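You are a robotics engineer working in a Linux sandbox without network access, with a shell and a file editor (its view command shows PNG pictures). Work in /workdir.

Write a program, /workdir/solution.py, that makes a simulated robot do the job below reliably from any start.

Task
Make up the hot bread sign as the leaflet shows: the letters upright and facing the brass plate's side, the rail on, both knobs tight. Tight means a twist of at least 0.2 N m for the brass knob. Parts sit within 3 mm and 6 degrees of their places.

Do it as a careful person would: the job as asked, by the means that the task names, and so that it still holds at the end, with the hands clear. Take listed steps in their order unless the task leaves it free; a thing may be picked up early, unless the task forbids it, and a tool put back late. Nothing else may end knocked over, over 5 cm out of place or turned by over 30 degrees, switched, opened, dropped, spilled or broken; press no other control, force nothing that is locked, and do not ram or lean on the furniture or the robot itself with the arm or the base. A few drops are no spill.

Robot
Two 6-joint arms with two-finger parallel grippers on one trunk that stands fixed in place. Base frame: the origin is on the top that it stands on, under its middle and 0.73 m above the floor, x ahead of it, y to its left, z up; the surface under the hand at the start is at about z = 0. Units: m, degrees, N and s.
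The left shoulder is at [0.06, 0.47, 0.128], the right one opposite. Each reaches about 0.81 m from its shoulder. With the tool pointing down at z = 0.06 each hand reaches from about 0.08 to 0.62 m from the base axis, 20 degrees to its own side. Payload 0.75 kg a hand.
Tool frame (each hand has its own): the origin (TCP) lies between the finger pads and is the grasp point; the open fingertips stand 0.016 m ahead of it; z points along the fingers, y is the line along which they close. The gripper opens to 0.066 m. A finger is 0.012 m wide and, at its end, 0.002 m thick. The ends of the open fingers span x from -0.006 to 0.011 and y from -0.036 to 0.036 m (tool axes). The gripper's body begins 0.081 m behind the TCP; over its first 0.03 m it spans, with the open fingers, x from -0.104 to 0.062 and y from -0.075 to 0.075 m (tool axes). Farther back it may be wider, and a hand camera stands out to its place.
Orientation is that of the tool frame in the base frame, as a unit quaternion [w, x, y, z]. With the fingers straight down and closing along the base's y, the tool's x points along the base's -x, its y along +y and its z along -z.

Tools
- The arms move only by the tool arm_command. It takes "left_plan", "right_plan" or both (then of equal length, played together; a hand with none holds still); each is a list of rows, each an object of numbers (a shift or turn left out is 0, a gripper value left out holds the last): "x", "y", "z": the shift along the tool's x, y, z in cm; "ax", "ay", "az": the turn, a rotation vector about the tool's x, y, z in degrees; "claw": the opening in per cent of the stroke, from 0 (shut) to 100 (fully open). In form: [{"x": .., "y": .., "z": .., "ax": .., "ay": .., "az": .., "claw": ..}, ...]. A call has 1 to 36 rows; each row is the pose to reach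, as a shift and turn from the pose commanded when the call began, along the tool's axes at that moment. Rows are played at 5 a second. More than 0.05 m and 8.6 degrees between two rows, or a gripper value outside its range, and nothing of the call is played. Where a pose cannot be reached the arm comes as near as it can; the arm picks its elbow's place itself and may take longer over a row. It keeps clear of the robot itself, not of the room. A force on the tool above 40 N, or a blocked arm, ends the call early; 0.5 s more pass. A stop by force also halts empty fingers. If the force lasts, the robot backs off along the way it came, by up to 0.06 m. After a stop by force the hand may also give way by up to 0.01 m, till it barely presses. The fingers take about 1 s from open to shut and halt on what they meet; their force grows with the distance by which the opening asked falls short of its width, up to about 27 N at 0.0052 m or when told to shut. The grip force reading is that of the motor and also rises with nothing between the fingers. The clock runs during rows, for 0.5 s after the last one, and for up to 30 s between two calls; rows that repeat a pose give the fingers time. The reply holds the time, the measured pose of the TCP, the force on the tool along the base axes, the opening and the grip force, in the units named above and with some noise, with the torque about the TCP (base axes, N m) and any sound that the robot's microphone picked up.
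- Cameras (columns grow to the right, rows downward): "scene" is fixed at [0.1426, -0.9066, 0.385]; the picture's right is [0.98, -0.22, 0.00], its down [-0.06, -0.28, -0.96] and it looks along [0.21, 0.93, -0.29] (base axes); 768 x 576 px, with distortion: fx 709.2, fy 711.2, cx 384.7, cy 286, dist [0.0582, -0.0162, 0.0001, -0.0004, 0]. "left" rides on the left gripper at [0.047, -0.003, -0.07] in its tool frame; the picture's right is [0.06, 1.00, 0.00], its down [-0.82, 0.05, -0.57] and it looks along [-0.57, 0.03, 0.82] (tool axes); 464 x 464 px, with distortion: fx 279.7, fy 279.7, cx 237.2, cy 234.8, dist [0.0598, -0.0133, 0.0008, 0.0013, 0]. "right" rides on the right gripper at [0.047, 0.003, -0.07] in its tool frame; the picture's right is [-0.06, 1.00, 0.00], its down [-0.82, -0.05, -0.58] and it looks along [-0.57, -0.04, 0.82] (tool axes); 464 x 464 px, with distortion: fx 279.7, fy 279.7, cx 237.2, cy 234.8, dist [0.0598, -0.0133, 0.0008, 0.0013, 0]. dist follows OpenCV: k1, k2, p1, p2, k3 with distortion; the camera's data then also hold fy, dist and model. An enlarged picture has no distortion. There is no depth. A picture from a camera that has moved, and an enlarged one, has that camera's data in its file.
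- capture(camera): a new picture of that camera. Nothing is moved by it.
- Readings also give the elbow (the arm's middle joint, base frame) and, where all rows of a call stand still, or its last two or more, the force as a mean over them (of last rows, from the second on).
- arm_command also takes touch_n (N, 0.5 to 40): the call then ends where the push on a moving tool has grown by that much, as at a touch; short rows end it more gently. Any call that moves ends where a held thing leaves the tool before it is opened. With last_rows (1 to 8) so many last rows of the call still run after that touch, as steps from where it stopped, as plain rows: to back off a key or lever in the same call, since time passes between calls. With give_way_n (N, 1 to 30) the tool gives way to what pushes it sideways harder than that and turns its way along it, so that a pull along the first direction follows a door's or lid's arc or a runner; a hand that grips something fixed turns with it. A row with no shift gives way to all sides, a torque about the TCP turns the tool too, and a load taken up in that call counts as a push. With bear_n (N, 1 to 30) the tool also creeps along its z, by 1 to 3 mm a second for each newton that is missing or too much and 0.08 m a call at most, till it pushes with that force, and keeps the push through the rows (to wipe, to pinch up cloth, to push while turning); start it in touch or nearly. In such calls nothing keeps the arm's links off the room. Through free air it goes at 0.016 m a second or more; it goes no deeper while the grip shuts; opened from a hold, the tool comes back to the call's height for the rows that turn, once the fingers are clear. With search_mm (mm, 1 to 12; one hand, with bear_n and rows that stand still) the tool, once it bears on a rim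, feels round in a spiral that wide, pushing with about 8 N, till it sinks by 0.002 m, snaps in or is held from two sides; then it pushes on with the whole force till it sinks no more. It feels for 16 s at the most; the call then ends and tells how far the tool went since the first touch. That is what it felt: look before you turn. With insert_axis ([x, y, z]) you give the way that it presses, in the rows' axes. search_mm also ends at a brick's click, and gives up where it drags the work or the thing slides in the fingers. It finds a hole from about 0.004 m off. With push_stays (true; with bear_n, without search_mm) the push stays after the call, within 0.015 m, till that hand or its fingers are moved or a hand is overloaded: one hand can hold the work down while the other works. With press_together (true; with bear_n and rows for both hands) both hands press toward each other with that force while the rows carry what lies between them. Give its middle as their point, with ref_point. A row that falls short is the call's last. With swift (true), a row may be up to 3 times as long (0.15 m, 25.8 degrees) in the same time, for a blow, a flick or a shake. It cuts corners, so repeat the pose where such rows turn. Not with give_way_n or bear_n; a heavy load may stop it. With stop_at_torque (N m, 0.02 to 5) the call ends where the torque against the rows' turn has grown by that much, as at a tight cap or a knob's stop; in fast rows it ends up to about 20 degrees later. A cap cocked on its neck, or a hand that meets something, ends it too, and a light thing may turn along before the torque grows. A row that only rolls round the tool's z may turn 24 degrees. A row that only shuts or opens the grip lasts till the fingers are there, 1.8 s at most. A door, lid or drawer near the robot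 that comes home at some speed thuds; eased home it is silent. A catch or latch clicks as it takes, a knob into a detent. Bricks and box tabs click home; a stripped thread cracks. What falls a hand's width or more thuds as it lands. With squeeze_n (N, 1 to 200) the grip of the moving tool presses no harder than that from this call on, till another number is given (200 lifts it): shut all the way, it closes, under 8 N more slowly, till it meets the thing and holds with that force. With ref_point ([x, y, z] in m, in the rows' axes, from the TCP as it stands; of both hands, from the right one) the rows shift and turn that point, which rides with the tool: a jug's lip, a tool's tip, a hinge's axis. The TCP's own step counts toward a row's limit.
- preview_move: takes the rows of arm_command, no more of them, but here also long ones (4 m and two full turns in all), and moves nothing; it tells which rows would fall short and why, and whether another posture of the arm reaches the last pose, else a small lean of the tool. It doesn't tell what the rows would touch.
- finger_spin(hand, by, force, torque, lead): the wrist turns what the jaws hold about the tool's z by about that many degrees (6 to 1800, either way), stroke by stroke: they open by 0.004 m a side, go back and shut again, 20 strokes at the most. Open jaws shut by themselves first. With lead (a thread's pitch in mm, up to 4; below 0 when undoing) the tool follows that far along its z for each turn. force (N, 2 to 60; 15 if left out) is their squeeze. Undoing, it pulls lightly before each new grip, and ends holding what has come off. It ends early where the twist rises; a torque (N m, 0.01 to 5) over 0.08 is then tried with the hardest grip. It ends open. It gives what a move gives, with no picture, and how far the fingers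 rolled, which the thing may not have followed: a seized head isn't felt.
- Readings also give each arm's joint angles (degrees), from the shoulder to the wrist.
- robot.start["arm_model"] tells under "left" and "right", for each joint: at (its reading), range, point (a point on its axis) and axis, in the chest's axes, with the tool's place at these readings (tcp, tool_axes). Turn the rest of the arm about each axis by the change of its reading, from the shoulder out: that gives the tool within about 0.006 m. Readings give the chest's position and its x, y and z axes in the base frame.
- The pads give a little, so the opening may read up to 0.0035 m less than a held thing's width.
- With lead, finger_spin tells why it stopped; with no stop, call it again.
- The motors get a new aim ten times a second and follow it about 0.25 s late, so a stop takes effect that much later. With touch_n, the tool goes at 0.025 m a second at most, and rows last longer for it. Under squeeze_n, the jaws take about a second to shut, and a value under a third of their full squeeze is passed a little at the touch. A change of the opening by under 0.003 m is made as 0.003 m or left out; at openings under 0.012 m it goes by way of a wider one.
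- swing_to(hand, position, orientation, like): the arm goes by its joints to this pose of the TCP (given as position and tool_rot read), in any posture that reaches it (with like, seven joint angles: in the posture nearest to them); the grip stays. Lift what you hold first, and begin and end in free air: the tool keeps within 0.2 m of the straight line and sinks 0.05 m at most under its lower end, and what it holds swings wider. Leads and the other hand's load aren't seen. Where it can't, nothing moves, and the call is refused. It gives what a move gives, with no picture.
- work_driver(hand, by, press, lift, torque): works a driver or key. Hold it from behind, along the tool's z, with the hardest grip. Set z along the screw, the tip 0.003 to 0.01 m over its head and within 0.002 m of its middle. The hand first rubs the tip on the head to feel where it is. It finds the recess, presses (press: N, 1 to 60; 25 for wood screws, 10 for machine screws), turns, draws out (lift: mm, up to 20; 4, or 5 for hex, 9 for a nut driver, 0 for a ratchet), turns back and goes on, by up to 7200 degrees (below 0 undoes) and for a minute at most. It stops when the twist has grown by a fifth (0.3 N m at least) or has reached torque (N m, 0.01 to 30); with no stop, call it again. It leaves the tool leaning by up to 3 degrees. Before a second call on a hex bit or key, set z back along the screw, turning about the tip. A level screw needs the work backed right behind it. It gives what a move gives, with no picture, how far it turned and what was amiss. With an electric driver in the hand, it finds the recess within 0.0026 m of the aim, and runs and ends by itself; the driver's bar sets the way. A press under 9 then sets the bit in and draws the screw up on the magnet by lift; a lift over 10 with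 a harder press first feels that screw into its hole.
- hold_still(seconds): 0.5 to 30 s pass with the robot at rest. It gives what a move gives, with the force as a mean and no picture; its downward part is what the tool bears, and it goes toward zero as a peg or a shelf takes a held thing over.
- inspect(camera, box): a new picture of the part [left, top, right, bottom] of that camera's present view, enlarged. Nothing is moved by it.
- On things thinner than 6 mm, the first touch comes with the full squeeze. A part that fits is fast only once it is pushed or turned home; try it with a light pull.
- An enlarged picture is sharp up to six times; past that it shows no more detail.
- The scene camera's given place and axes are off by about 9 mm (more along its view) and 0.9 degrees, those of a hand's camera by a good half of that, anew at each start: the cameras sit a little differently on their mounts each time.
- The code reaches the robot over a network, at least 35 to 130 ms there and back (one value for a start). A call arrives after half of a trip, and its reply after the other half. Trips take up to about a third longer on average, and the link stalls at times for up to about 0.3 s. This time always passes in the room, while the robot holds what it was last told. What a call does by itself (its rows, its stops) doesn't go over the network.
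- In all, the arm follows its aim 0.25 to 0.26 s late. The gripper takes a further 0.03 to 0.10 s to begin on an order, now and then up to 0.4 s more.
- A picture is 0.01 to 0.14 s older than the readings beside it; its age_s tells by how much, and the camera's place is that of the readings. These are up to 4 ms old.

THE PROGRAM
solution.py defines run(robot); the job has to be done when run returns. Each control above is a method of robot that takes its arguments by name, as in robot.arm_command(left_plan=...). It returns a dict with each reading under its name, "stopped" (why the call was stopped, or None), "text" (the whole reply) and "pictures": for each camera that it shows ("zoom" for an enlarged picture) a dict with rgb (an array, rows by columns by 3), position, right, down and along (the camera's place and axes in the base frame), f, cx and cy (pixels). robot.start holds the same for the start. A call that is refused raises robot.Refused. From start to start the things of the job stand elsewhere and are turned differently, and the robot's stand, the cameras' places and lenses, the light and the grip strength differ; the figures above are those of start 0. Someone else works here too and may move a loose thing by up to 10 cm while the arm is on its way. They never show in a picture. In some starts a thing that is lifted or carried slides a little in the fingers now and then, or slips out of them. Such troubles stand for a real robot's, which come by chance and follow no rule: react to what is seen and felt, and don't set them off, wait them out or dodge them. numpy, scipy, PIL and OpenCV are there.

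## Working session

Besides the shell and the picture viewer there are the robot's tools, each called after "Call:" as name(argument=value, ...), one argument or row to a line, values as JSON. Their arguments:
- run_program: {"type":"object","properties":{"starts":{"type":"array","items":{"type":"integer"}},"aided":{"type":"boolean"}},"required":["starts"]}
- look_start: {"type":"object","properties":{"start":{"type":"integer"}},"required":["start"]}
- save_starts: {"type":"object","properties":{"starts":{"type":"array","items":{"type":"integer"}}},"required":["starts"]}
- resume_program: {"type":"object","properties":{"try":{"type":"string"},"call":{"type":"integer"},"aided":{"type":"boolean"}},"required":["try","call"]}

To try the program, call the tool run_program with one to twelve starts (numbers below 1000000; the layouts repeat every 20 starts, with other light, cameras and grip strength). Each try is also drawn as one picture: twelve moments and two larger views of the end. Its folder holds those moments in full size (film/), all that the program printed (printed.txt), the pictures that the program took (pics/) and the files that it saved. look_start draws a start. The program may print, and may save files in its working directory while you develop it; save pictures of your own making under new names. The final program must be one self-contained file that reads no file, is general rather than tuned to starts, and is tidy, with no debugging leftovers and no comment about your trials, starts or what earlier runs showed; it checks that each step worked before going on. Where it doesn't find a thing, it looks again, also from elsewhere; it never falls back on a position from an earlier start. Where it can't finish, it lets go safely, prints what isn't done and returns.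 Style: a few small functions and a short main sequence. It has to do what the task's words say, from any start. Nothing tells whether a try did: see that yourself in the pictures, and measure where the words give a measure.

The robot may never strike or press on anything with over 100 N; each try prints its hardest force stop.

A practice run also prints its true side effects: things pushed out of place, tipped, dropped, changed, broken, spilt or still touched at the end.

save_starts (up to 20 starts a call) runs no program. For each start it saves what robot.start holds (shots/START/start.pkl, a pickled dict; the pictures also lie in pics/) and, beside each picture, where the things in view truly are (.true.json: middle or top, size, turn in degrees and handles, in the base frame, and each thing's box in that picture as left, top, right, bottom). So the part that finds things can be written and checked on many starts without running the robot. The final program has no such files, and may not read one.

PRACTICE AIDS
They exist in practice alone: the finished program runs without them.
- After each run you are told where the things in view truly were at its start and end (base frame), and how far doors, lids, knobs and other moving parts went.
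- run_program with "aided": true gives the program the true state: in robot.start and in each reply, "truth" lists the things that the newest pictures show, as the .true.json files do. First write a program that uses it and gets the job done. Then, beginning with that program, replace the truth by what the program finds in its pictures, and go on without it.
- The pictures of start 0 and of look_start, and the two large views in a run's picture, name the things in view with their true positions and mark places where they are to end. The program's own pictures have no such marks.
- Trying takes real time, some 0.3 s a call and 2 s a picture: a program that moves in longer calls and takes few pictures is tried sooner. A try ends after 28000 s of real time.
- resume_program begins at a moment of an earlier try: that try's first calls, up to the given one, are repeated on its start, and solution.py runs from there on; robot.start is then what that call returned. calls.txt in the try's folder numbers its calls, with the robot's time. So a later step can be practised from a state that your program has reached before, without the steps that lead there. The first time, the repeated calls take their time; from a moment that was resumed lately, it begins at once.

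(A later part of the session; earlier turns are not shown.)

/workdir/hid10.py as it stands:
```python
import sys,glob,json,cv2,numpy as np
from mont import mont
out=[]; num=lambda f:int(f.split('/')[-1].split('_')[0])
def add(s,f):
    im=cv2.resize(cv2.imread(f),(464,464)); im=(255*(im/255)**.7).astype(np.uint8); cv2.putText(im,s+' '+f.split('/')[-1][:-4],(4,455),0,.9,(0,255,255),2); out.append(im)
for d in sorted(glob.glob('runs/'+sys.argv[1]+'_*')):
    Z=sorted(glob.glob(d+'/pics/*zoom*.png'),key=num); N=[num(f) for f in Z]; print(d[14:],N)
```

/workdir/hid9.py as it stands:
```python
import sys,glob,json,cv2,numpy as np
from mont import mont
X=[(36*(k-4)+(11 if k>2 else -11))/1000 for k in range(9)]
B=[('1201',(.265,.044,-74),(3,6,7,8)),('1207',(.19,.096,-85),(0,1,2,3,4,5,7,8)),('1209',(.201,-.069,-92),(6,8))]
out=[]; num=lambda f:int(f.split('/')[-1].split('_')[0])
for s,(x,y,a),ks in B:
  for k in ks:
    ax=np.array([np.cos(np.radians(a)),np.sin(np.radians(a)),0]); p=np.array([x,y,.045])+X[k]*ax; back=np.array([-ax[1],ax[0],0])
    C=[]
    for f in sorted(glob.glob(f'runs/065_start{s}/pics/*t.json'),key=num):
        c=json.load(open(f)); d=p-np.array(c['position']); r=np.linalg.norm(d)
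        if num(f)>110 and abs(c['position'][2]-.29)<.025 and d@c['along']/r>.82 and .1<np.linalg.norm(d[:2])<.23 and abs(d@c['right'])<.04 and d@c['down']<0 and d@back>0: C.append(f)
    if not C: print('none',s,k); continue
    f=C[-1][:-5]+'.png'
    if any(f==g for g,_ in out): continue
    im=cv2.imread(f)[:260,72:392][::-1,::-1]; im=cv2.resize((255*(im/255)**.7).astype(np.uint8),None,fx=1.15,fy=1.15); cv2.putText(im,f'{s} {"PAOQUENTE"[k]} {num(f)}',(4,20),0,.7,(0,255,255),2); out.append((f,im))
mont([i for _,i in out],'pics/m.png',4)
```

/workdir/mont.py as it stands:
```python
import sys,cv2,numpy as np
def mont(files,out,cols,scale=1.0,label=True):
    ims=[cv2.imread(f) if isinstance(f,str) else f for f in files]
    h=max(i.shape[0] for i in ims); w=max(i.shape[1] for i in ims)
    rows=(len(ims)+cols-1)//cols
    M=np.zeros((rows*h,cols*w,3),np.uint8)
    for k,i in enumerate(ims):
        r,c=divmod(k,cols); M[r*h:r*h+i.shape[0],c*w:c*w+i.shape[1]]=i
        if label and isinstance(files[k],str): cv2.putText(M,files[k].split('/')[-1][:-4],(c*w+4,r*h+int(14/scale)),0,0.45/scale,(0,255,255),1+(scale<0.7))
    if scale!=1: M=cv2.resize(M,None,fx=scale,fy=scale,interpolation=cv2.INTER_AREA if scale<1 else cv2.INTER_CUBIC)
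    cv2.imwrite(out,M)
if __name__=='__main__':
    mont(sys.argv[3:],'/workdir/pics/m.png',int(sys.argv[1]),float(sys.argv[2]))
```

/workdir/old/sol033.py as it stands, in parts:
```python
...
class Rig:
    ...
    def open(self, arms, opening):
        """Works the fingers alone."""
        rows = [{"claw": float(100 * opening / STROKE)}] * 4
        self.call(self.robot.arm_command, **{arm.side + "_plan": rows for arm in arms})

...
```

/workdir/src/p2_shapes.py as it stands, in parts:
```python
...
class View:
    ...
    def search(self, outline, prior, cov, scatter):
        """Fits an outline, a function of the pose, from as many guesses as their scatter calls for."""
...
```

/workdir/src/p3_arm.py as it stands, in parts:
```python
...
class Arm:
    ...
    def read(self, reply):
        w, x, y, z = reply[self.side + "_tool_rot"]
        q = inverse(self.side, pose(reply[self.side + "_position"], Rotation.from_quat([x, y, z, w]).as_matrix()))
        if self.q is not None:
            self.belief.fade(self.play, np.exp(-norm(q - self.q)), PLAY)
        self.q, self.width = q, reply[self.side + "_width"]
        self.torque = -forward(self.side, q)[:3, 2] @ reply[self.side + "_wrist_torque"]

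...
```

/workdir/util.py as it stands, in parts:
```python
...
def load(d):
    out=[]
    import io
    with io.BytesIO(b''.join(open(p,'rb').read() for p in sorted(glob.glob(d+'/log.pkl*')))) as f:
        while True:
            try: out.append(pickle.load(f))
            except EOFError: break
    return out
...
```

```bash
cd /workdir && sed -n 573,582p runs/067_start1312/calls.txt; python3 - <<'EOF'
import glob,re
for f in sorted(glob.glob('runs/*/dev.txt')):
    L=open(f).read().split('\n')
    for i,l in enumerate(L):
        if 'TROUBLE' in l and 'left the tool' in l:
            r=([x for x in L[:i] if 'ROUTE' in x or 'MEET' in x or 'PLUCK' in x] or [''])[-1]
            if 'knob' not in r: print(f.split('/')[1], 'other', r[:20]); continue
            s=[x for x in L[:i] if 'sees knob' in x][-1]
            nx=[x for x in L[i:] if 'ROUTE' in x or 'MEET' in x or 'PLUCK' in x][:1]
            g=lambda x:re.findall(r'\[(.*?)\]',x)
            print(f.split('/')[1],int(l.split()[0])-int(s.split()[0]),re.search(r'row \d+',l)[0],'from',g(r)[0],'to',g(r)[2] if 'ROUTE' in r else '', '=> found',g(nx[0])[0] if nx else None)
EOF
```

```text
573 822.8 s capture
574 824.8 s arm_command
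575 825.6 s swing_to
576 827.0 s arm_command
577 828.4 s arm_command
578 829.8 s arm_command
579 833.1 s arm_command
580 834.0 s swing_to
581 834.0 s capture
582 837.8 s arm_command
012_start0 other 
014_start0 other 
015_start0 other 
018_start103 other 417 ROUTE rail from 
018_start105 other 377 ROUTE rail from 
018_start109 7 row 17 from 199.9 -259. 85.6 to 199.9 -259. 91.  => found None
018_start111 other 463 ROUTE rail from 
021_start114 15 row 1 from 299.6 -215.8 91.  to 299.6 -215.8 91.  => found 298.6 -205.8 84.5
021_start114 13 row 1 from 298.6 -205.8 84.5 to 298.6 -205.8 84.5 => found 293.1 -197.3 84.3
021_start114 18 row 1 from 271.6 -196.7 83.9 to 271.6 -196.7 83.9 => found 271.6 -184.1 84.1
021_start114 11 row 1 from 150. 0. 0. to 306.6 198.8 91.  => found 110.5 0.1 0. 
021_start115 2 row 5 from 484.7 -339.2 -0.  to 254.2 -190.3 91.  => found None
021_start119 14 row 1 from 274.7 -191.5 91.1 to 274.7 -191.5 91.1 => found 268.3 -186.3 84.7
021_start119 11 row 1 from 268.3 -186.3 84.7 to 268.3 -186.3 84.7 => found 259.6 -182.3 84.5
021_start119 24 row 1 from 259.1 -183.5 84.1 to 259.1 -183.5 84.1 => found 273.2 -179.2 84.1
021_start119 13 row 1 from 273.2 -177.6 88.5 to 273.2 -177.6 88.5 => found 267.5 -166.7 86.6
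021_start127 17 row 1 from 205.5 -98.8 91.2 to 205.5 -98.8 91.2 => found 204.7 -86.7 84.7
021_start127 11 row 1 from 204.7 -86.7 84.7 to 204.7 -86.7 84.7 => found None
023_start123 3 row 5 from 389.7 537. -0.  to 229.7 293.7 91.1 => found 446.4 239.7 -0. 
029_start141 9 row 1 from 514.6 -249.3 -0.  to 321.9 -137.2 91.  => found 173.5 416.3 -0. 
030_start114 other 744 MEET rail [511.9
033_start178 8 row 5 from 180.4 30. -0.  to 262.3 189.5 91.2 => found 227.6 -84. 24.9
036_start188 5 row 5 from 474.9 -165.7 -0.  to 239.1 -71.7 91.1 => found 445.3 -147.2 14.3
036_start188 6 row 5 from 445.3 -147.2 14.3 to  => found 333.5 -168.5 15.3
046_start304 4 row 5 from 540.4 -295.6 -0.  to 175.4 -210.9 91.1 => found 362.2 -309.4 6.4
046_start316 2 row 1 from 285.2 -45. -0.  to 154.7 -130.8 91.  => found 324.1 76.2 26.5
049_start402 2 row 3 from 149.9 0.5 -0.  to 196.6 -160.7 91.2 => found -8.8 267.6 12.4
050_start410 other 601 MEET rail [91.6 
061_start511 4 row 5 from 360. -248.5 -0.  to 239. -70.2 91.3 => found 362.5 -203.9 24.8
061_start707 3 row 7 from 516.8 428.7 -0.  to 177. 283.9 91.  => found 463.4 396.2 25.8
061_start707 7 row 5 from 463.4 396.2 25.8 to  => found 461.3 450.3 13.9
064_start831 4 row 5 from 358.9 -249. -0.  to 238.8 -70.7 91.2 => found 333. -82.8 14.3
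```

```bash
cd /workdir && sed -e "s/^B=.*/B=[('1313',(.268,-.03,-96),(0,1,2,3,6,8)),('1315',(.255,-.005,-94),(0,1,2,3,5,6,8)),('1319',(.244,0,-79),(3,6,8)),('888811',(.226,.121,-87),(0,))]/" -e 's/06\[23\]/067/' hid6.py > hid9.py && python3 hid9.py && cp pics/m.png pics/m1.png && python3 mont.py 4 0.6 runs/067_start1313/pics/631_zoom.png runs/067_start1315/pics/646_zoom.png runs/067_start54322/pics/536_zoom.png runs/067_start54322/pics/587_zoom.png runs/067_start54322/pics/883_zoom.png runs/067_start54322/pics/919_zoom.png runs/067_start1312/pics/652_zoom.png runs/067_start1312/pics/1138_zoom.png
```

```text
(no output)
```

View /workdir/pics/m1.png

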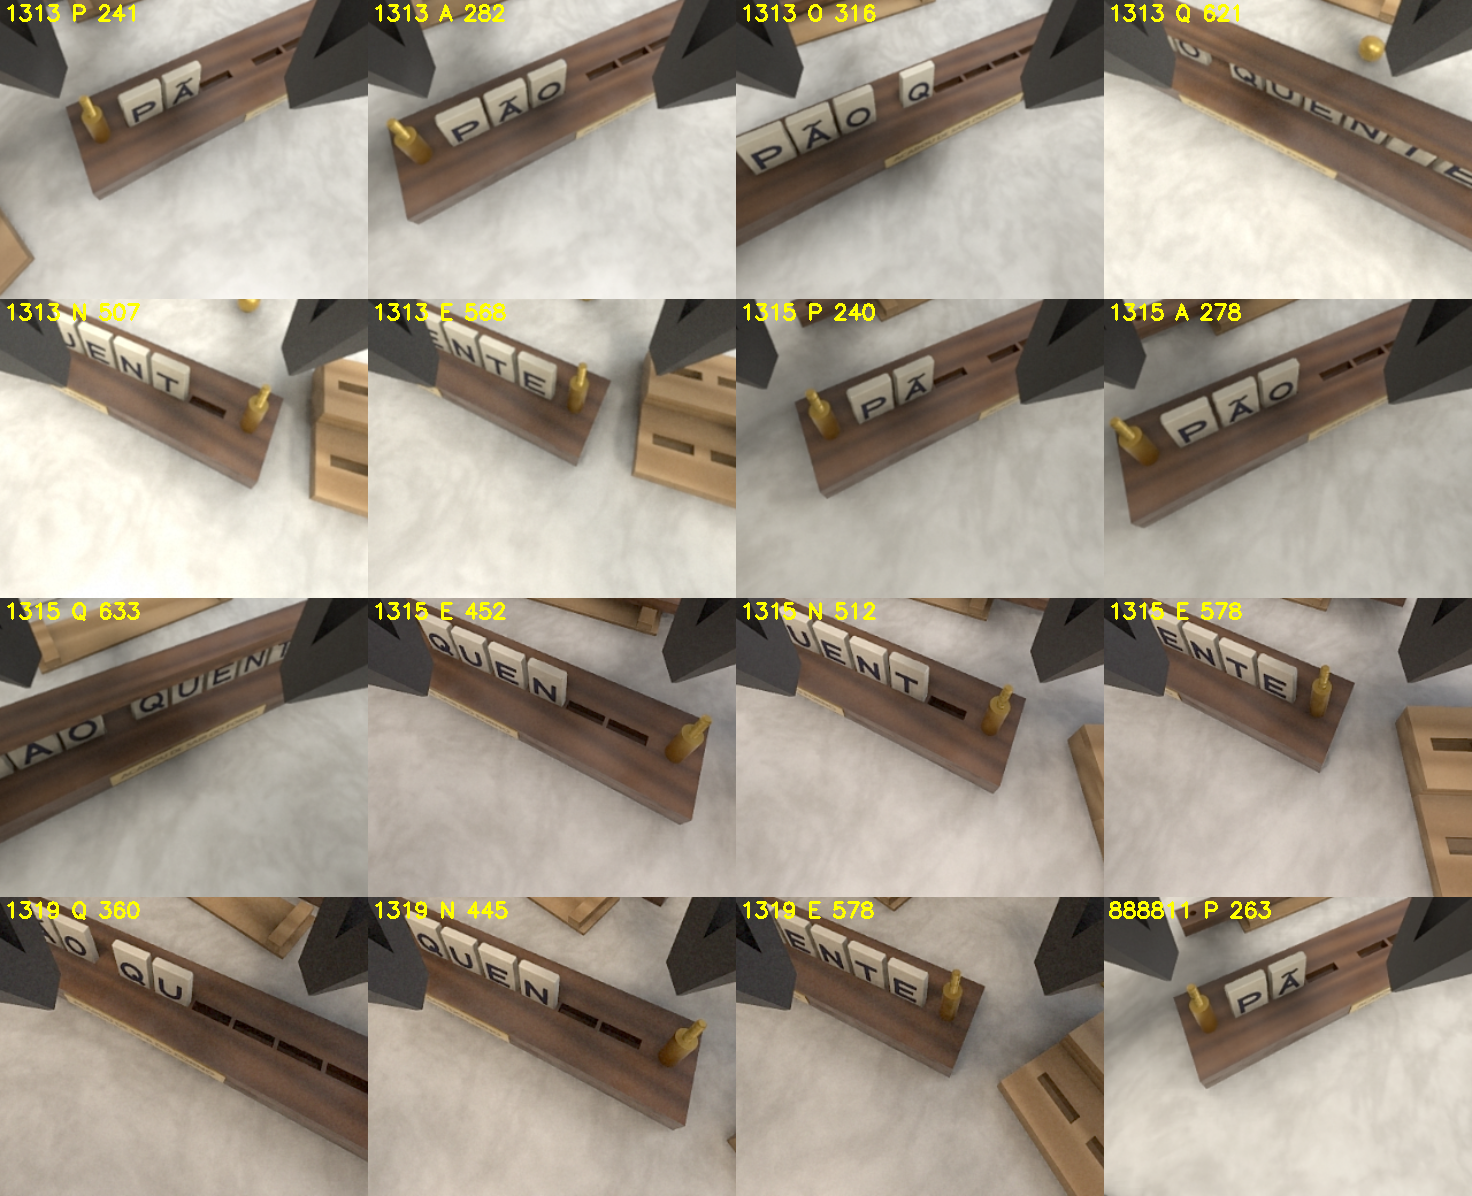

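View /workdir/pics/m.png

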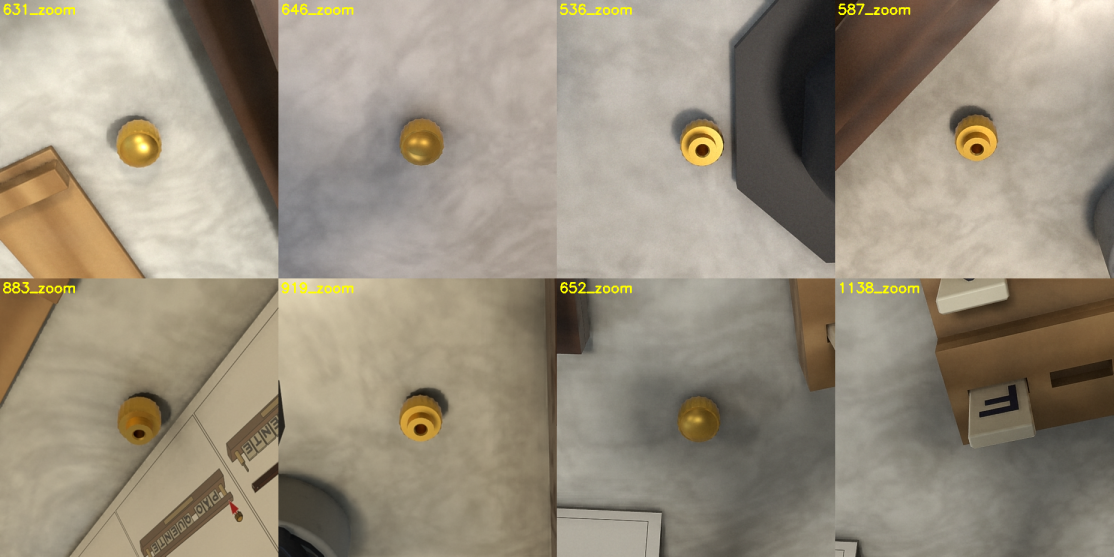

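Call:
run_program(
  starts=[1401,1403,1404,1405,1406,1407,1408,1409,1412,7321,90416,654300],
)

```text
start 1401: the program ran to its end; ended at 1297 s after 1024 calls; force stops 0; side effects: none; picture: runs/068_start1401/film.png
truly, at the start (base frame, m): sign base middle [0.266, 0.044, 0.048], turned -74.0 degrees; letter e tile middle [0.357, 0.423, 0.035], turned -90.0 degrees; letter q tile middle [0.357, 0.377, 0.035], turned -90.0 degrees; letter t tile middle [0.417, 0.423, 0.055], turned -90.0 degrees; letter n tile middle [0.417, 0.377, 0.055], turned -90.0 degrees; letter u tile middle [0.18, -0.256, 0.035], turned -81.0 degrees; letter p tile middle [0.187, -0.302, 0.035], turned -81.0 degrees; letter o tile middle [0.239, -0.247, 0.055], turned -81.0 degrees; letter e tile middle [0.246, -0.293, 0.055], turned -81.0 degrees; accented letter a tile middle [0.253, -0.338, 0.055], turned -81.0 degrees; sign rail middle [0.436, 0.031, 0.026], turned -99.0 degrees; brass knob middle [0.512, -0.254, 0.013], turned -27.0 degrees; rail rest middle [0.436, 0.031, 0.009], turned -99.0 degrees; letter block middle [0.217, -0.297, 0.018], turned -81.0 degrees; letter r tile middle [0.194, -0.347, 0.035], turned -81.0 degrees; letter f tile middle [0.417, 0.331, 0.055], turned -90.0 degrees
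truly, at the end (base frame, m): sign base middle [0.262, 0.045, 0.048], turned -74.0 degrees; letter e tile middle [0.304, -0.105, 0.045], turned -74.0 degrees; letter q tile middle [0.255, 0.068, 0.045], turned -74.0 degrees; letter t tile middle [0.294, -0.07, 0.045], turned -74.0 degrees; letter n tile middle [0.285, -0.035, 0.045], turned -74.0 degrees; letter u tile middle [0.265, 0.034, 0.045], turned -74.0 degrees; letter p tile middle [0.22, 0.193, 0.045], turned -74.0 degrees; letter o tile middle [0.239, 0.124, 0.045], turned -74.0 degrees; letter e tile middle [0.275, 0.0, 0.045], turned -74.0 degrees; accented letter a tile middle [0.23, 0.159, 0.045], turned -74.0 degrees; sign rail middle [0.263, 0.044, 0.077], turned -74.0 degrees; brass knob middle [0.21, 0.229, 0.098], turned 78.0 degrees; brass knob middle [0.314, -0.14, 0.098], turned 147.0 degrees; letter a tile middle [0.357, 0.331, 0.035], turned -90.0 degrees; letter f tile middle [0.417, 0.331, 0.055], turned -90.0 degrees; letter block middle [0.388, 0.377, 0.018], turned -90.0 degrees

start 1403: the program ran to its end; ended at 1301 s after 981 calls; force stops 0; side effects: none; picture: runs/068_start1403/film.png
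truly, at the start (base frame, m): sign base middle [0.232, 0.102, 0.048], turned -92.0 degrees; letter e tile middle [0.238, 0.479, 0.035], turned -93.0 degrees; letter q tile middle [0.235, 0.433, 0.035], turned -93.0 degrees; letter t tile middle [0.298, 0.476, 0.055], turned -93.0 degrees; letter n tile middle [0.295, 0.43, 0.055], turned -93.0 degrees; letter u tile middle [0.188, -0.16, 0.035], turned -99.0 degrees; letter p tile middle [0.181, -0.206, 0.035], turned -99.0 degrees; letter o tile middle [0.247, -0.17, 0.055], turned -99.0 degrees; letter e tile middle [0.24, -0.216, 0.055], turned -99.0 degrees; accented letter a tile middle [0.232, -0.261, 0.055], turned -99.0 degrees; sign rail middle [0.379, 0.06, 0.026], turned -80.0 degrees; brass knob middle [0.402, 0.536, 0.013], turned -167.0 degrees; brass knob middle [0.381, -0.205, 0.013], turned 154.0 degrees; letter block middle [0.211, -0.211, 0.018], turned -99.0 degrees; rail rest middle [0.379, 0.06, 0.009], turned -80.0 degrees; letter r tile middle [0.173, -0.251, 0.035], turned -99.0 degrees
truly, at the end (base frame, m): sign base middle [0.229, 0.102, 0.048], turned -92.0 degrees; letter e tile middle [0.223, -0.053, 0.045], turned -93.0 degrees; letter t tile middle [0.224, -0.017, 0.045], turned -92.0 degrees; letter n tile middle [0.226, 0.019, 0.045], turned -92.0 degrees; letter p tile middle [0.234, 0.257, 0.045], turned -92.0 degrees; letter o tile middle [0.232, 0.185, 0.045], turned -92.0 degrees; letter e tile middle [0.227, 0.055, 0.045], turned -92.0 degrees; accented letter a tile middle [0.233, 0.221, 0.045], turned -92.0 degrees; sign rail middle [0.23, 0.102, 0.077], turned -92.0 degrees; brass knob middle [0.236, 0.294, 0.098], turned 136.0 degrees; brass knob middle [0.222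, -0.09, 0.098], turned 135.0 degrees; letter f tile middle [0.293, 0.384, 0.055], turned -93.0 degrees; letter a tile middle [0.233, 0.388, 0.035], turned -93.0 degrees; letter block middle [0.266, 0.432, 0.018], turned -93.0 degrees; letter r tile middle [0.173, -0.251, 0.035], turned -100.0 degrees; letter block middle [0.211, -0.211, 0.018], turned -100.0 degrees
Setback: the knob is no longer where it was

start 1404: the program ran to its end; ended at 1263 s after 1009 calls; force stops 0; side effects: none; picture: runs/068_start1404/film.png
truly, at the start (base frame, m): sign base middle [0.232, -0.029, 0.048], turned 73.0 degrees; letter e tile middle [0.285, 0.371, 0.035], turned -71.0 degrees; letter q tile middle [0.3, 0.328, 0.035], turned -71.0 degrees; letter t tile middle [0.341, 0.391, 0.055], turned -71.0 degrees; letter n tile middle [0.357, 0.348, 0.055], turned -71.0 degrees; letter u tile middle [0.249, -0.339, 0.035], turned -58.0 degrees; letter p tile middle [0.273, -0.378, 0.035], turned -58.0 degrees; letter o tile middle [0.299, -0.307, 0.055], turned -58.0 degrees; letter e tile middle [0.324, -0.346, 0.055], turned -58.0 degrees; accented letter a tile middle [0.348, -0.385, 0.055], turned -58.0 degrees; sign rail middle [0.421, 0.023, 0.026], turned -89.0 degrees; brass knob middle [0.498, -0.085, 0.013], turned -80.0 degrees; brass knob middle [0.54, -0.297, 0.013], turned -136.0 degrees; rail rest middle [0.421, 0.023, 0.009], turned -89.0 degrees; letter r tile middle [0.298, -0.417, 0.035], turned -58.0 degrees; letter block middle [0.299, -0.362, 0.018], turned -58.0 degrees
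truly, at the end (base frame, m): sign base middle [0.232, -0.028, 0.048], turned 73.0 degrees; letter e tile middle [0.246, 0.016, 0.045], turned 73.0 degrees; letter q tile middle [0.226, -0.053, 0.045], turned 73.0 degrees; letter t tile middle [0.268, 0.085, 0.045], turned 73.0 degrees; letter n tile middle [0.257, 0.05, 0.045], turned 73.0 degrees; letter u tile middle [0.236, -0.018, 0.045], turned 73.0 degrees; letter p tile middle [0.187, -0.176, 0.045], turned 73.0 degrees; letter o tile middle [0.208, -0.107, 0.045], turned 73.0 degrees; letter e tile middle [0.279, 0.12, 0.045], turned 73.0 degrees; accented letter a tile middle [0.198, -0.142, 0.045], turned 73.0 degrees; sign rail middle [0.233, -0.028, 0.078], turned -107.0 degrees; brass knob middle [0.289, 0.155, 0.098], turned 166.0 degrees; letter r tile middle [0.298, -0.417, 0.035], turned -58.0 degrees; letter block middle [0.3, -0.361, 0.018], turned -58.0 degrees; letter f tile middle [0.372, 0.305, 0.055], turned -71.0 degrees; letter block middle [0.329, 0.338, 0.018], turned -71.0 degrees

start 1405: the program ran to its end; ended at 1177 s after 960 calls; force stops 0; side effects: none; picture: runs/068_start1405/film.png
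truly, at the start (base frame, m): sign base middle [0.302, -0.02, 0.048], turned -88.0 degrees; letter e tile middle [0.307, 0.394, 0.035], turned -87.0 degrees; letter q tile middle [0.309, 0.349, 0.035], turned -87.0 degrees; letter t tile middle [0.367, 0.398, 0.055], turned -87.0 degrees; letter n tile middle [0.369, 0.352, 0.055], turned -87.0 degrees; letter u tile middle [0.325, -0.305, 0.035], turned -88.0 degrees; letter p tile middle [0.327, -0.351, 0.035], turned -88.0 degrees; letter o tile middle [0.385, -0.302, 0.055], turned -88.0 degrees; letter e tile middle [0.387, -0.348, 0.055], turned -88.0 degrees; accented letter a tile middle [0.389, -0.394, 0.055], turned -88.0 degrees; sign rail middle [0.403, 0.016, 0.026], turned -95.0 degrees; brass knob middle [0.464, 0.295, 0.013], turned 23.0 degrees; brass knob middle [0.177, -0.189, 0.013], turned -74.0 degrees; letter block middle [0.358, -0.35, 0.018], turned -88.0 degrees; letter block middle [0.34, 0.35, 0.018], turned -87.0 degrees; auger middle [0.428, 0.955, 0.109], turned -90.0 degrees
truly, at the end (base frame, m): sign base middle [0.301, -0.019, 0.048], turned -89.0 degrees; letter e tile middle [0.304, -0.175, 0.045], turned -89.0 degrees; letter q tile middle [0.301, 0.005, 0.045], turned -89.0 degrees; letter t tile middle [0.304, -0.138, 0.045], turned -89.0 degrees; letter n tile middle [0.303, -0.102, 0.045], turned -89.0 degrees; letter u tile middle [0.301, -0.03, 0.045], turned -88.0 degrees; letter p tile middle [0.298, 0.135, 0.045], turned -89.0 degrees; letter o tile middle [0.3, 0.064, 0.045], turned -89.0 degrees; letter e tile middle [0.302, -0.066, 0.045], turned -89.0 degrees; accented letter a tile middle [0.299, 0.099, 0.045], turned -88.0 degrees; sign rail middle [0.301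, -0.019, 0.078], turned -89.0 degrees; brass knob middle [0.298, 0.173, 0.098], turned -50.0 degrees; brass knob middle [0.305, -0.211, 0.098], turned -83.0 degrees; letter r tile middle [0.329, -0.396, 0.035], turned -89.0 degrees; letter block middle [0.359, -0.349, 0.018], turned -89.0 degrees; letter f tile middle [0.372, 0.306, 0.055], turned -87.0 degrees

start 1406: the program ran to its end; ended at 1518 s after 1147 calls; force stops 0; side effects: none; picture: runs/068_start1406/film.png
truly, at the start (base frame, m): sign base middle [0.331, -0.004, 0.048], turned -91.0 degrees; letter e tile middle [0.213, 0.376, 0.035], turned -74.0 degrees; letter q tile middle [0.226, 0.332, 0.035], turned -74.0 degrees; letter t tile middle [0.27, 0.393, 0.055], turned -74.0 degrees; letter n tile middle [0.283, 0.349, 0.055], turned -74.0 degrees; letter u tile middle [0.22, -0.342, 0.035], turned -104.0 degrees; letter p tile middle [0.209, -0.387, 0.035], turned -104.0 degrees; letter o tile middle [0.278, -0.357, 0.055], turned -104.0 degrees; letter e tile middle [0.267, -0.402, 0.055], turned -104.0 degrees; accented letter a tile middle [0.256, -0.446, 0.055], turned -104.0 degrees; sign rail middle [0.429, -0.025, 0.026], turned -87.0 degrees; brass knob middle [0.143, -0.003, 0.013], turned -7.0 degrees; brass knob middle [0.45, -0.362, 0.013], turned -107.0 degrees; letter block middle [0.255, 0.34, 0.018], turned -74.0 degrees; letter a tile middle [0.239, 0.288, 0.035], turned -74.0 degrees; letter block middle [0.239, -0.394, 0.018], turned -104.0 degrees
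truly, at the end (base frame, m): sign base middle [0.329, -0.004, 0.048], turned -91.0 degrees; letter e tile middle [0.327, -0.159, 0.045], turned -91.0 degrees; letter q tile middle [0.329, 0.021, 0.045], turned -91.0 degrees; letter t tile middle [0.327, -0.123, 0.045], turned -91.0 degrees; letter n tile middle [0.327, -0.087, 0.045], turned -91.0 degrees; letter u tile middle [0.328, -0.015, 0.045], turned -91.0 degrees; letter p tile middle [0.331, 0.15, 0.045], turned -91.0 degrees; letter o tile middle [0.329, 0.078, 0.045], turned -91.0 degrees; letter e tile middle [0.328, -0.051, 0.045], turned -91.0 degrees; accented letter a tile middle [0.33, 0.114, 0.045], turned -90.0 degrees; sign rail middle [0.329, -0.004, 0.077], turned -91.0 degrees; brass knob middle [0.331, 0.188, 0.098], turned -129.0 degrees; brass knob middle [0.326, -0.196, 0.098], turned -10.0 degrees; letter r tile middle [0.199, -0.432, 0.035], turned -104.0 degrees; letter block middle [0.239, -0.395, 0.018], turned -104.0 degrees; letter f tile middle [0.297, 0.305, 0.055], turned -74.0 degrees
Setback: the arm fell short: stopped in row 1 (right hand): the held thing left the tool; the commanded pose is now the measured one
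Setback: the knob is no longer where it was

start 1407: the program ran to its end; ended at 1272 s after 969 calls; force stops 0; side effects: none; picture: runs/068_start1407/film.png
truly, at the start (base frame, m): sign base middle [0.191, 0.095, 0.048], turned -85.0 degrees; letter e tile middle [0.223, 0.487, 0.035], turned -94.0 degrees; letter q tile middle [0.22, 0.441, 0.035], turned -94.0 degrees; letter t tile middle [0.283, 0.483, 0.055], turned -94.0 degrees; letter n tile middle [0.28, 0.437, 0.055], turned -94.0 degrees; letter u tile middle [0.199, -0.216, 0.035], turned -67.0 degrees; letter p tile middle [0.217, -0.258, 0.035], turned -67.0 degrees; letter o tile middle [0.254, -0.193, 0.055], turned -67.0 degrees; letter e tile middle [0.272, -0.235, 0.055], turned -67.0 degrees; accented letter a tile middle [0.29, -0.277, 0.055], turned -67.0 degrees; sign rail middle [0.311, 0.1, 0.026], turned -85.0 degrees; brass knob middle [0.516, 0.431, 0.013], turned 16.0 degrees; brass knob middle [0.454, -0.234, 0.013], turned 153.0 degrees; rail rest middle [0.311, 0.1, 0.009], turned -85.0 degrees; letter block middle [0.245, -0.246, 0.018], turned -67.0 degrees; letter r tile middle [0.235, -0.301, 0.035], turned -67.0 degrees
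truly, at the end (base frame, m): sign base middle [0.19, 0.096, 0.048], turned -85.0 degrees; letter e tile middle [0.203, -0.059, 0.045], turned -86.0 degrees; letter q tile middle [0.187, 0.12, 0.045], turned -85.0 degrees; letter t tile middle [0.2, -0.023, 0.045], turned -85.0 degrees; letter n tile middle [0.196, 0.013, 0.045], turned -85.0 degrees; letter u tile middle [0.19, 0.085, 0.045], turned -85.0 degrees; letter p tile middle [0.176, 0.25, 0.045], turned -85.0 degrees; letter o tile middle [0.182, 0.178, 0.045], turned -85.0 degrees; letter e tile middle [0.193, 0.049, 0.045], turned -85.0 degrees; accented letter a tile middle [0.179, 0.214, 0.045], turned -85.0 degrees; sign rail middle [0.19, 0.095, 0.078], turned -85.0 degrees; brass knob middle [0.173, 0.287, 0.098], turned -21.0 degrees; brass knob middle [0.206, -0.096, 0.098], turned 145.0 degrees; letter f tile middle [0.277, 0.391, 0.055], turned -94.0 degrees; letter a tile middle [0.217, 0.395, 0.035], turned -94.0 degrees; letter block middle [0.251, 0.439, 0.018], turned -94.0 degrees

start 1408: the program ran to its end; ended at 1299 s after 989 calls; force stops 0; side effects: none; picture: runs/068_start1408/film.png
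truly, at the start (base frame, m): sign base middle [0.237, 0.119, 0.048], turned -89.0 degrees; letter e tile middle [0.262, 0.52, 0.035], turned -58.0 degrees; letter q tile middle [0.286, 0.481, 0.035], turned -58.0 degrees; letter t tile middle [0.313, 0.552, 0.055], turned -58.0 degrees; letter n tile middle [0.337, 0.513, 0.055], turned -58.0 degrees; letter u tile middle [0.202, -0.217, 0.035], turned -70.0 degrees; letter p tile middle [0.218, -0.261, 0.035], turned -70.0 degrees; letter o tile middle [0.259, -0.197, 0.055], turned -70.0 degrees; letter e tile middle [0.274, -0.24, 0.055], turned -70.0 degrees; accented letter a tile middle [0.29, -0.283, 0.055], turned -70.0 degrees; sign rail middle [0.388, 0.097, 0.026], turned -78.0 degrees; brass knob middle [0.47, 0.432, 0.013], turned 132.0 degrees; brass knob middle [0.475, -0.168, 0.013], turned -105.0 degrees; rail rest middle [0.376, 0.112, 0.009], turned -97.0 degrees; leaflet middle [0.599, 0.114, 0.133], turned -93.0 degrees; letter block middle [0.247, -0.25, 0.018], turned -70.0 degrees
truly, at the end (base frame, m): sign base middle [0.235, 0.119, 0.048], turned -89.0 degrees; letter e tile middle [0.238, -0.036, 0.045], turned -89.0 degrees; letter q tile middle [0.234, 0.143, 0.045], turned -89.0 degrees; letter t tile middle [0.237, 0.0, 0.045], turned -89.0 degrees; letter n tile middle [0.236, 0.036, 0.045], turned -89.0 degrees; letter u tile middle [0.235, 0.108, 0.045], turned -89.0 degrees; letter p tile middle [0.232, 0.274, 0.045], turned -89.0 degrees; letter o tile middle [0.233, 0.201, 0.045], turned -89.0 degrees; letter e tile middle [0.236, 0.072, 0.045], turned -89.0 degrees; accented letter a tile middle [0.233, 0.238, 0.045], turned -89.0 degrees; sign rail middle [0.235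, 0.119, 0.077], turned -89.0 degrees; brass knob middle [0.232, 0.311, 0.098], turned 88.0 degrees; brass knob middle [0.238, -0.073, 0.098], turned -114.0 degrees; letter f tile middle [0.362, 0.474, 0.055], turned -58.0 degrees; letter a tile middle [0.311, 0.442, 0.035], turned -58.0 degrees; letter block middle [0.312, 0.497, 0.018], turned -58.0 degrees

start 1409: the program ran to its end; ended at 1225 s after 964 calls; force stops 0; side effects: none; picture: runs/068_start1409/film.png
truly, at the start (base frame, m): sign base middle [0.202, -0.068, 0.048], turned -92.0 degrees; letter e tile middle [0.34, 0.402, 0.035], turned -118.0 degrees; letter q tile middle [0.318, 0.361, 0.035], turned -118.0 degrees; letter t tile middle [0.392, 0.373, 0.055], turned -118.0 degrees; letter n tile middle [0.371, 0.333, 0.055], turned -118.0 degrees; letter u tile middle [0.361, -0.306, 0.035], turned -85.0 degrees; letter p tile middle [0.365, -0.352, 0.035], turned -85.0 degrees; letter o tile middle [0.421, -0.301, 0.055], turned -85.0 degrees; letter e tile middle [0.424, -0.347, 0.055], turned -85.0 degrees; accented letter a tile middle [0.428, -0.393, 0.055], turned -85.0 degrees; sign rail middle [0.376, 0.029, 0.026], turned -67.0 degrees; brass knob middle [0.107, 0.297, 0.013], turned 139.0 degrees; brass knob middle [0.4, -0.209, 0.013], turned -95.0 degrees; letter r tile middle [0.368, -0.398, 0.035], turned -85.0 degrees; letter block middle [0.345, 0.347, 0.018], turned -118.0 degrees; letter block middle [0.395, -0.35, 0.018], turned -85.0 degrees
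truly, at the end (base frame, m): sign base middle [0.2, -0.069, 0.048], turned -92.0 degrees; letter e tile middle [0.194, -0.224, 0.045], turned -92.0 degrees; letter u tile middle [0.199, -0.08, 0.045], turned -92.0 degrees; letter p tile middle [0.205, 0.086, 0.045], turned -92.0 degrees; letter o tile middle [0.203, 0.014, 0.045], turned -92.0 degrees; letter e tile middle [0.198, -0.116, 0.045], turned -92.0 degrees; accented letter a tile middle [0.204, 0.05, 0.045], turned -92.0 degrees; sign rail middle [0.201, -0.069, 0.077], turned -92.0 degrees; brass knob middle [0.207, 0.123, 0.098], turned 122.0 degrees; brass knob middle [0.193, -0.261, 0.098], turned -108.0 degrees; letter r tile middle [0.37, -0.398, 0.035], turned -85.0 degrees; letter a tile middle [0.297, 0.321, 0.035], turned -119.0 degrees; letter f tile middle [0.349, 0.292, 0.055], turned -119.0 degrees; letter block middle [0.345, 0.346, 0.018], turned -119.0 degrees; letter block middle [0.396, -0.35, 0.018], turned -85.0 degrees

start 1412: the program ran to its end; ended at 1425 s after 1066 calls; force stops 0; side effects: none; picture: runs/068_start1412/film.png
truly, at the start (base frame, m): sign base middle [0.276, -0.008, 0.048], turned -89.0 degrees; letter e tile middle [0.204, 0.417, 0.035], turned -74.0 degrees; letter q tile middle [0.217, 0.373, 0.035], turned -74.0 degrees; letter t tile middle [0.262, 0.434, 0.055], turned -74.0 degrees; letter n tile middle [0.274, 0.39, 0.055], turned -74.0 degrees; letter u tile middle [0.21, -0.319, 0.035], turned -88.0 degrees; letter p tile middle [0.212, -0.365, 0.035], turned -88.0 degrees; letter o tile middle [0.27, -0.317, 0.055], turned -88.0 degrees; letter e tile middle [0.272, -0.362, 0.055], turned -88.0 degrees; accented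 letter a tile middle [0.274, -0.408, 0.055], turned -88.0 degrees; sign rail middle [0.172, -0.028, 0.008], turned 89.0 degrees; brass knob middle [0.357, 0.268, 0.013], turned -25.0 degrees; brass knob middle [0.495, -0.268, 0.013], turned -13.0 degrees; rail rest middle [0.38, 0.02, 0.009], turned -90.0 degrees; leaflet middle [0.532, 0.034, 0.133], turned -91.0 degrees; letter block middle [0.243, -0.364, 0.018], turned -88.0 degrees
truly, at the end (base frame, m): sign base middle [0.274, -0.007, 0.048], turned -89.0 degrees; letter e tile middle [0.276, -0.161, 0.045], turned -89.0 degrees; letter q tile middle [0.274, 0.018, 0.045], turned -89.0 degrees; letter t tile middle [0.275, -0.126, 0.045], turned -89.0 degrees; letter n tile middle [0.275, -0.09, 0.045], turned -89.0 degrees; letter u tile middle [0.274, -0.017, 0.045], turned -89.0 degrees; letter p tile middle [0.272, 0.148, 0.045], turned -89.0 degrees; letter o tile middle [0.273, 0.077, 0.045], turned -89.0 degrees; letter e tile middle [0.274, -0.054, 0.045], turned -89.0 degrees; accented letter a tile middle [0.272, 0.112, 0.045], turned -89.0 degrees; sign rail middle [0.275, -0.007, 0.078], turned 91.0 degrees; brass knob middle [0.272, 0.185, 0.098], turned -88.0 degrees; brass knob middle [0.277, -0.199, 0.098], turned 6.0 degrees; letter r tile middle [0.214, -0.411, 0.035], turned -87.0 degrees; letter f tile middle [0.287, 0.345, 0.055], turned -74.0 degrees; letter block middle [0.246, 0.382, 0.018], turned -74.0 degrees
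Setback: the arm fell short: stopped in row 1 (left hand): the held thing left the tool; the commanded pose is now the measured one

start 7321: the program ran to its end; ended at 1252 s after 1013 calls; force stops 0; side effects: none; picture: runs/068_start7321/film.png
truly, at the start (base frame, m): sign base middle [0.266, 0.044, 0.048], turned -74.0 degrees; letter e tile middle [0.357, 0.423, 0.035], turned -90.0 degrees; letter q tile middle [0.357, 0.377, 0.035], turned -90.0 degrees; letter t tile middle [0.417, 0.423, 0.055], turned -90.0 degrees; letter n tile middle [0.417, 0.377, 0.055], turned -90.0 degrees; letter u tile middle [0.18, -0.256, 0.035], turned -81.0 degrees; letter p tile middle [0.187, -0.302, 0.035], turned -81.0 degrees; letter o tile middle [0.239, -0.247, 0.055], turned -81.0 degrees; letter e tile middle [0.246, -0.293, 0.055], turned -81.0 degrees; accented letter a tile middle [0.253, -0.338, 0.055], turned -81.0 degrees; sign rail middle [0.436, 0.031, 0.026], turned -99.0 degrees; brass knob middle [0.182, 0.416, 0.013], turned 164.0 degrees; brass knob middle [0.512, -0.254, 0.013], turned -27.0 degrees; letter block middle [0.217, -0.297, 0.018], turned -81.0 degrees; letter r tile middle [0.194, -0.347, 0.035], turned -81.0 degrees; rail rest middle [0.436, 0.031, 0.009], turned -99.0 degrees
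truly, at the end (base frame, m): sign base middle [0.265, 0.044, 0.048], turned -74.0 degrees; letter u tile middle [0.268, 0.034, 0.045], turned -75.0 degrees; letter p tile middle [0.223, 0.193, 0.045], turned -74.0 degrees; letter o tile middle [0.242, 0.124, 0.045], turned -74.0 degrees; letter e tile middle [0.278, -0.001, 0.045], turned -74.0 degrees; accented letter a tile middle [0.233, 0.158, 0.045], turned -74.0 degrees; sign rail middle [0.265, 0.044, 0.077], turned -74.0 degrees; brass knob middle [0.213, 0.229, 0.098], turned -134.0 degrees; brass knob middle [0.318, -0.14, 0.098], turned 153.0 degrees; letter r tile middle [0.194, -0.347, 0.035], turned -82.0 degrees; letter a tile middle [0.357, 0.331, 0.035], turned -90.0 degrees; letter f tile middle [0.417, 0.331, 0.055], turned -90.0 degrees; letter block middle [0.388, 0.377, 0.018], turned -90.0 degrees; letter block middle [0.218, -0.297, 0.018], turned -82.0 degrees

start 90416: the program ran to its end; ended at 1100 s after 884 calls; force stops 0; side effects: none; picture: runs/068_start90416/film.png
truly, at the start (base frame, m): sign base middle [0.215, 0.05, 0.048], turned 72.0 degrees; letter e tile middle [0.377, 0.428, 0.035], turned -77.0 degrees; letter q tile middle [0.387, 0.383, 0.035], turned -77.0 degrees; letter t tile middle [0.435, 0.442, 0.055], turned -77.0 degrees; letter n tile middle [0.446, 0.397, 0.055], turned -77.0 degrees; letter u tile middle [0.257, -0.235, 0.035], turned -104.0 degrees; letter p tile middle [0.246, -0.279, 0.035], turned -104.0 degrees; letter o tile middle [0.315, -0.249, 0.055], turned -104.0 degrees; letter e tile middle [0.304, -0.294, 0.055], turned -104.0 degrees; accented letter a tile middle [0.293, -0.338, 0.055], turned -104.0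 degrees; sign rail middle [0.419, 0.039, 0.026], turned -93.0 degrees; brass knob middle [0.185, 0.37, 0.013], turned 18.0 degrees; brass knob middle [0.574, -0.258, 0.013], turned -48.0 degrees; rail rest middle [0.419, 0.039, 0.009], turned -93.0 degrees; letter block middle [0.275, -0.287, 0.018], turned -104.0 degrees; leaflet middle [0.62, 0.012, 0.133], turned -83.0 degrees
truly, at the end (base frame, m): sign base middle [0.214, 0.05, 0.048], turned 72.0 degrees; letter e tile middle [0.228, 0.094, 0.045], turned 72.0 degrees; letter q tile middle [0.206, 0.026, 0.045], turned 72.0 degrees; letter t tile middle [0.25, 0.163, 0.045], turned 72.0 degrees; letter n tile middle [0.239, 0.128, 0.045], turned 72.0 degrees; letter u tile middle [0.217, 0.06, 0.045], turned 72.0 degrees; letter p tile middle [0.167, -0.098, 0.045], turned 72.0 degrees; letter o tile middle [0.189, -0.029, 0.045], turned 72.0 degrees; letter e tile middle [0.262, 0.197, 0.045], turned 72.0 degrees; accented letter a tile middle [0.178, -0.063, 0.045], turned 72.0 degrees; sign rail middle [0.213, 0.05, 0.078], turned -108.0 degrees; brass knob middle [0.273, 0.232, 0.098], turned 16.0 degrees; brass knob middle [0.155, -0.133, 0.098], turned 12.0 degrees; letter r tile middle [0.235, -0.324, 0.035], turned -104.0 degrees; letter a tile middle [0.398, 0.338, 0.035], turned -77.0 degrees; letter f tile middle [0.457, 0.352, 0.055], turned -77.0 degrees

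start 654300: the program ran to its end; ended at 1249 s after 998 calls; force stops 0; side effects: none; picture: runs/068_start654300/film.png
truly, at the start (base frame, m): sign base middle [0.291, 0.0, 0.048], turned -84.0 degrees; letter e tile middle [0.231, 0.373, 0.035], turned -67.0 degrees; letter q tile middle [0.249, 0.33, 0.035], turned -67.0 degrees; letter t tile middle [0.286, 0.396, 0.055], turned -67.0 degrees; letter n tile middle [0.304, 0.354, 0.055], turned -67.0 degrees; letter u tile middle [0.227, -0.301, 0.035], turned -85.0 degrees; letter p tile middle [0.231, -0.347, 0.035], turned -85.0 degrees; letter o tile middle [0.287, -0.296, 0.055], turned -85.0 degrees; letter e tile middle [0.29, -0.342, 0.055], turned -85.0 degrees; accented letter a tile middle [0.294, -0.388, 0.055], turned -85.0 degrees; sign rail middle [0.438, -0.003, 0.026], turned -89.0 degrees; brass knob middle [0.512, 0.215, 0.013], turned -165.0 degrees; brass knob middle [0.52, -0.387, 0.013], turned -123.0 degrees; letter f tile middle [0.322, 0.312, 0.055], turned -67.0 degrees; letter block middle [0.277, 0.342, 0.018], turned -67.0 degrees; letter a tile middle [0.267, 0.288, 0.035], turned -67.0 degrees
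truly, at the end (base frame, m): sign base middle [0.289, -0.001, 0.048], turned -85.0 degrees; letter e tile middle [0.303, -0.155, 0.045], turned -85.0 degrees; letter q tile middle [0.287, 0.024, 0.045], turned -85.0 degrees; letter t tile middle [0.299, -0.119, 0.045], turned -85.0 degrees; letter n tile middle [0.296, -0.083, 0.045], turned -85.0 degrees; letter u tile middle [0.29, -0.012, 0.045], turned -84.0 degrees; letter p tile middle [0.274, 0.154, 0.045], turned -85.0 degrees; letter o tile middle [0.281, 0.082, 0.045], turned -85.0 degrees; letter e tile middle [0.293, -0.047, 0.045], turned -85.0 degrees; accented letter a tile middle [0.278, 0.118, 0.045], turned -84.0 degrees; sign rail middle [0.289, 0.0, 0.078], turned -85.0 degrees; brass knob middle [0.272, 0.191, 0.099], turned 87.0 degrees; brass knob middle [0.307, -0.192, 0.099], turned -70.0 degrees; letter r tile middle [0.235, -0.393, 0.035], turned -85.0 degrees; letter f tile middle [0.323, 0.311, 0.055], turned -67.0 degrees; letter block middle [0.278, 0.342, 0.018], turned -67.0 degrees
```

```bash
cd /workdir && sed -e "s/^B=.*/B=[('1403',(.229,.102,-92),(3,4,6)),('1409',(.2,-.069,-92),(3,6,8)),('7321',(.265,.044,-74),(3,6,8))]/" -e 's/06\[23\]/068/' hid6.py > hid9.py && python3 hid9.py && cp pics/m.png pics/m1.png && python3 hid10.py 068 && python3 - <<'EOF'
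import glob,json,cv2,numpy as np
from mont import mont
num=lambda f:int(f.split('/')[-1].split('_')[0]); out=[]
def add(s,f):
    im=cv2.resize(cv2.imread(f),(464,464)); cv2.putText(im,s+' '+f.split('/')[-1][:-4],(4,455),0,.9,(0,255,255),2); out.append(im)
for s in ('1403','1406','1412'):
    last=0
    for f in sorted(glob.glob(f'runs/068_start{s}/pics/*zoom*.png'),key=num):
        if num(f)>150 and num(f)-last>20: add(s,f)
        last=num(f)
for side in ('right','left'):
    F=sorted(glob.glob(f'runs/068_start1404/pics/*{side}.png'),key=num); add('1404',F[-1])
    print(side,[(num(f),round(json.load(open(f[:-4]+'.json'))['position'][2]*1000,1)) for f in F[-13:]])
mont(out,'pics/m.png',4,.7)
EOF
```

```text
1401 [18, 26, 101, 109, 116]
1403 [15, 20, 107, 114, 121, 818, 822, 826]
1404 [18, 26, 113, 120, 127]
1405 [18, 111, 115, 122]
1406 [15, 104, 111, 118, 678, 682, 686, 960, 966, 973]
1407 [15, 20, 111, 118, 125]
1408 [15, 20, 158, 165, 172]
1409 [18, 23, 133, 140, 147]
1412 [18, 111, 118, 125, 870, 874, 878]
654300 [18, 108, 115, 122]
7321 [18, 26, 102, 106, 113]
90416 [18, 26, 112, 117, 124]
right [(715, 172.8), (727, 172.6), (737, 173.2), (747, 174.2), (756, 173.7), (765, 172.8), (776, 214.5), (780, 234.3), (782, 90.0), (790, 123.3), (795, 119.1), (797, 74.9), (803, 96.3)]
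left [(866, 178.3), (890, 174.6), (912, 176.9), (935, 176.3), (959, 173.9), (980, 173.5), (1001, 172.5), (1011, 172.5), (1023, 172.5), (1031, 172.0), (1040, 173.9), (1050, 171.7), (1060, 213.8)]
```

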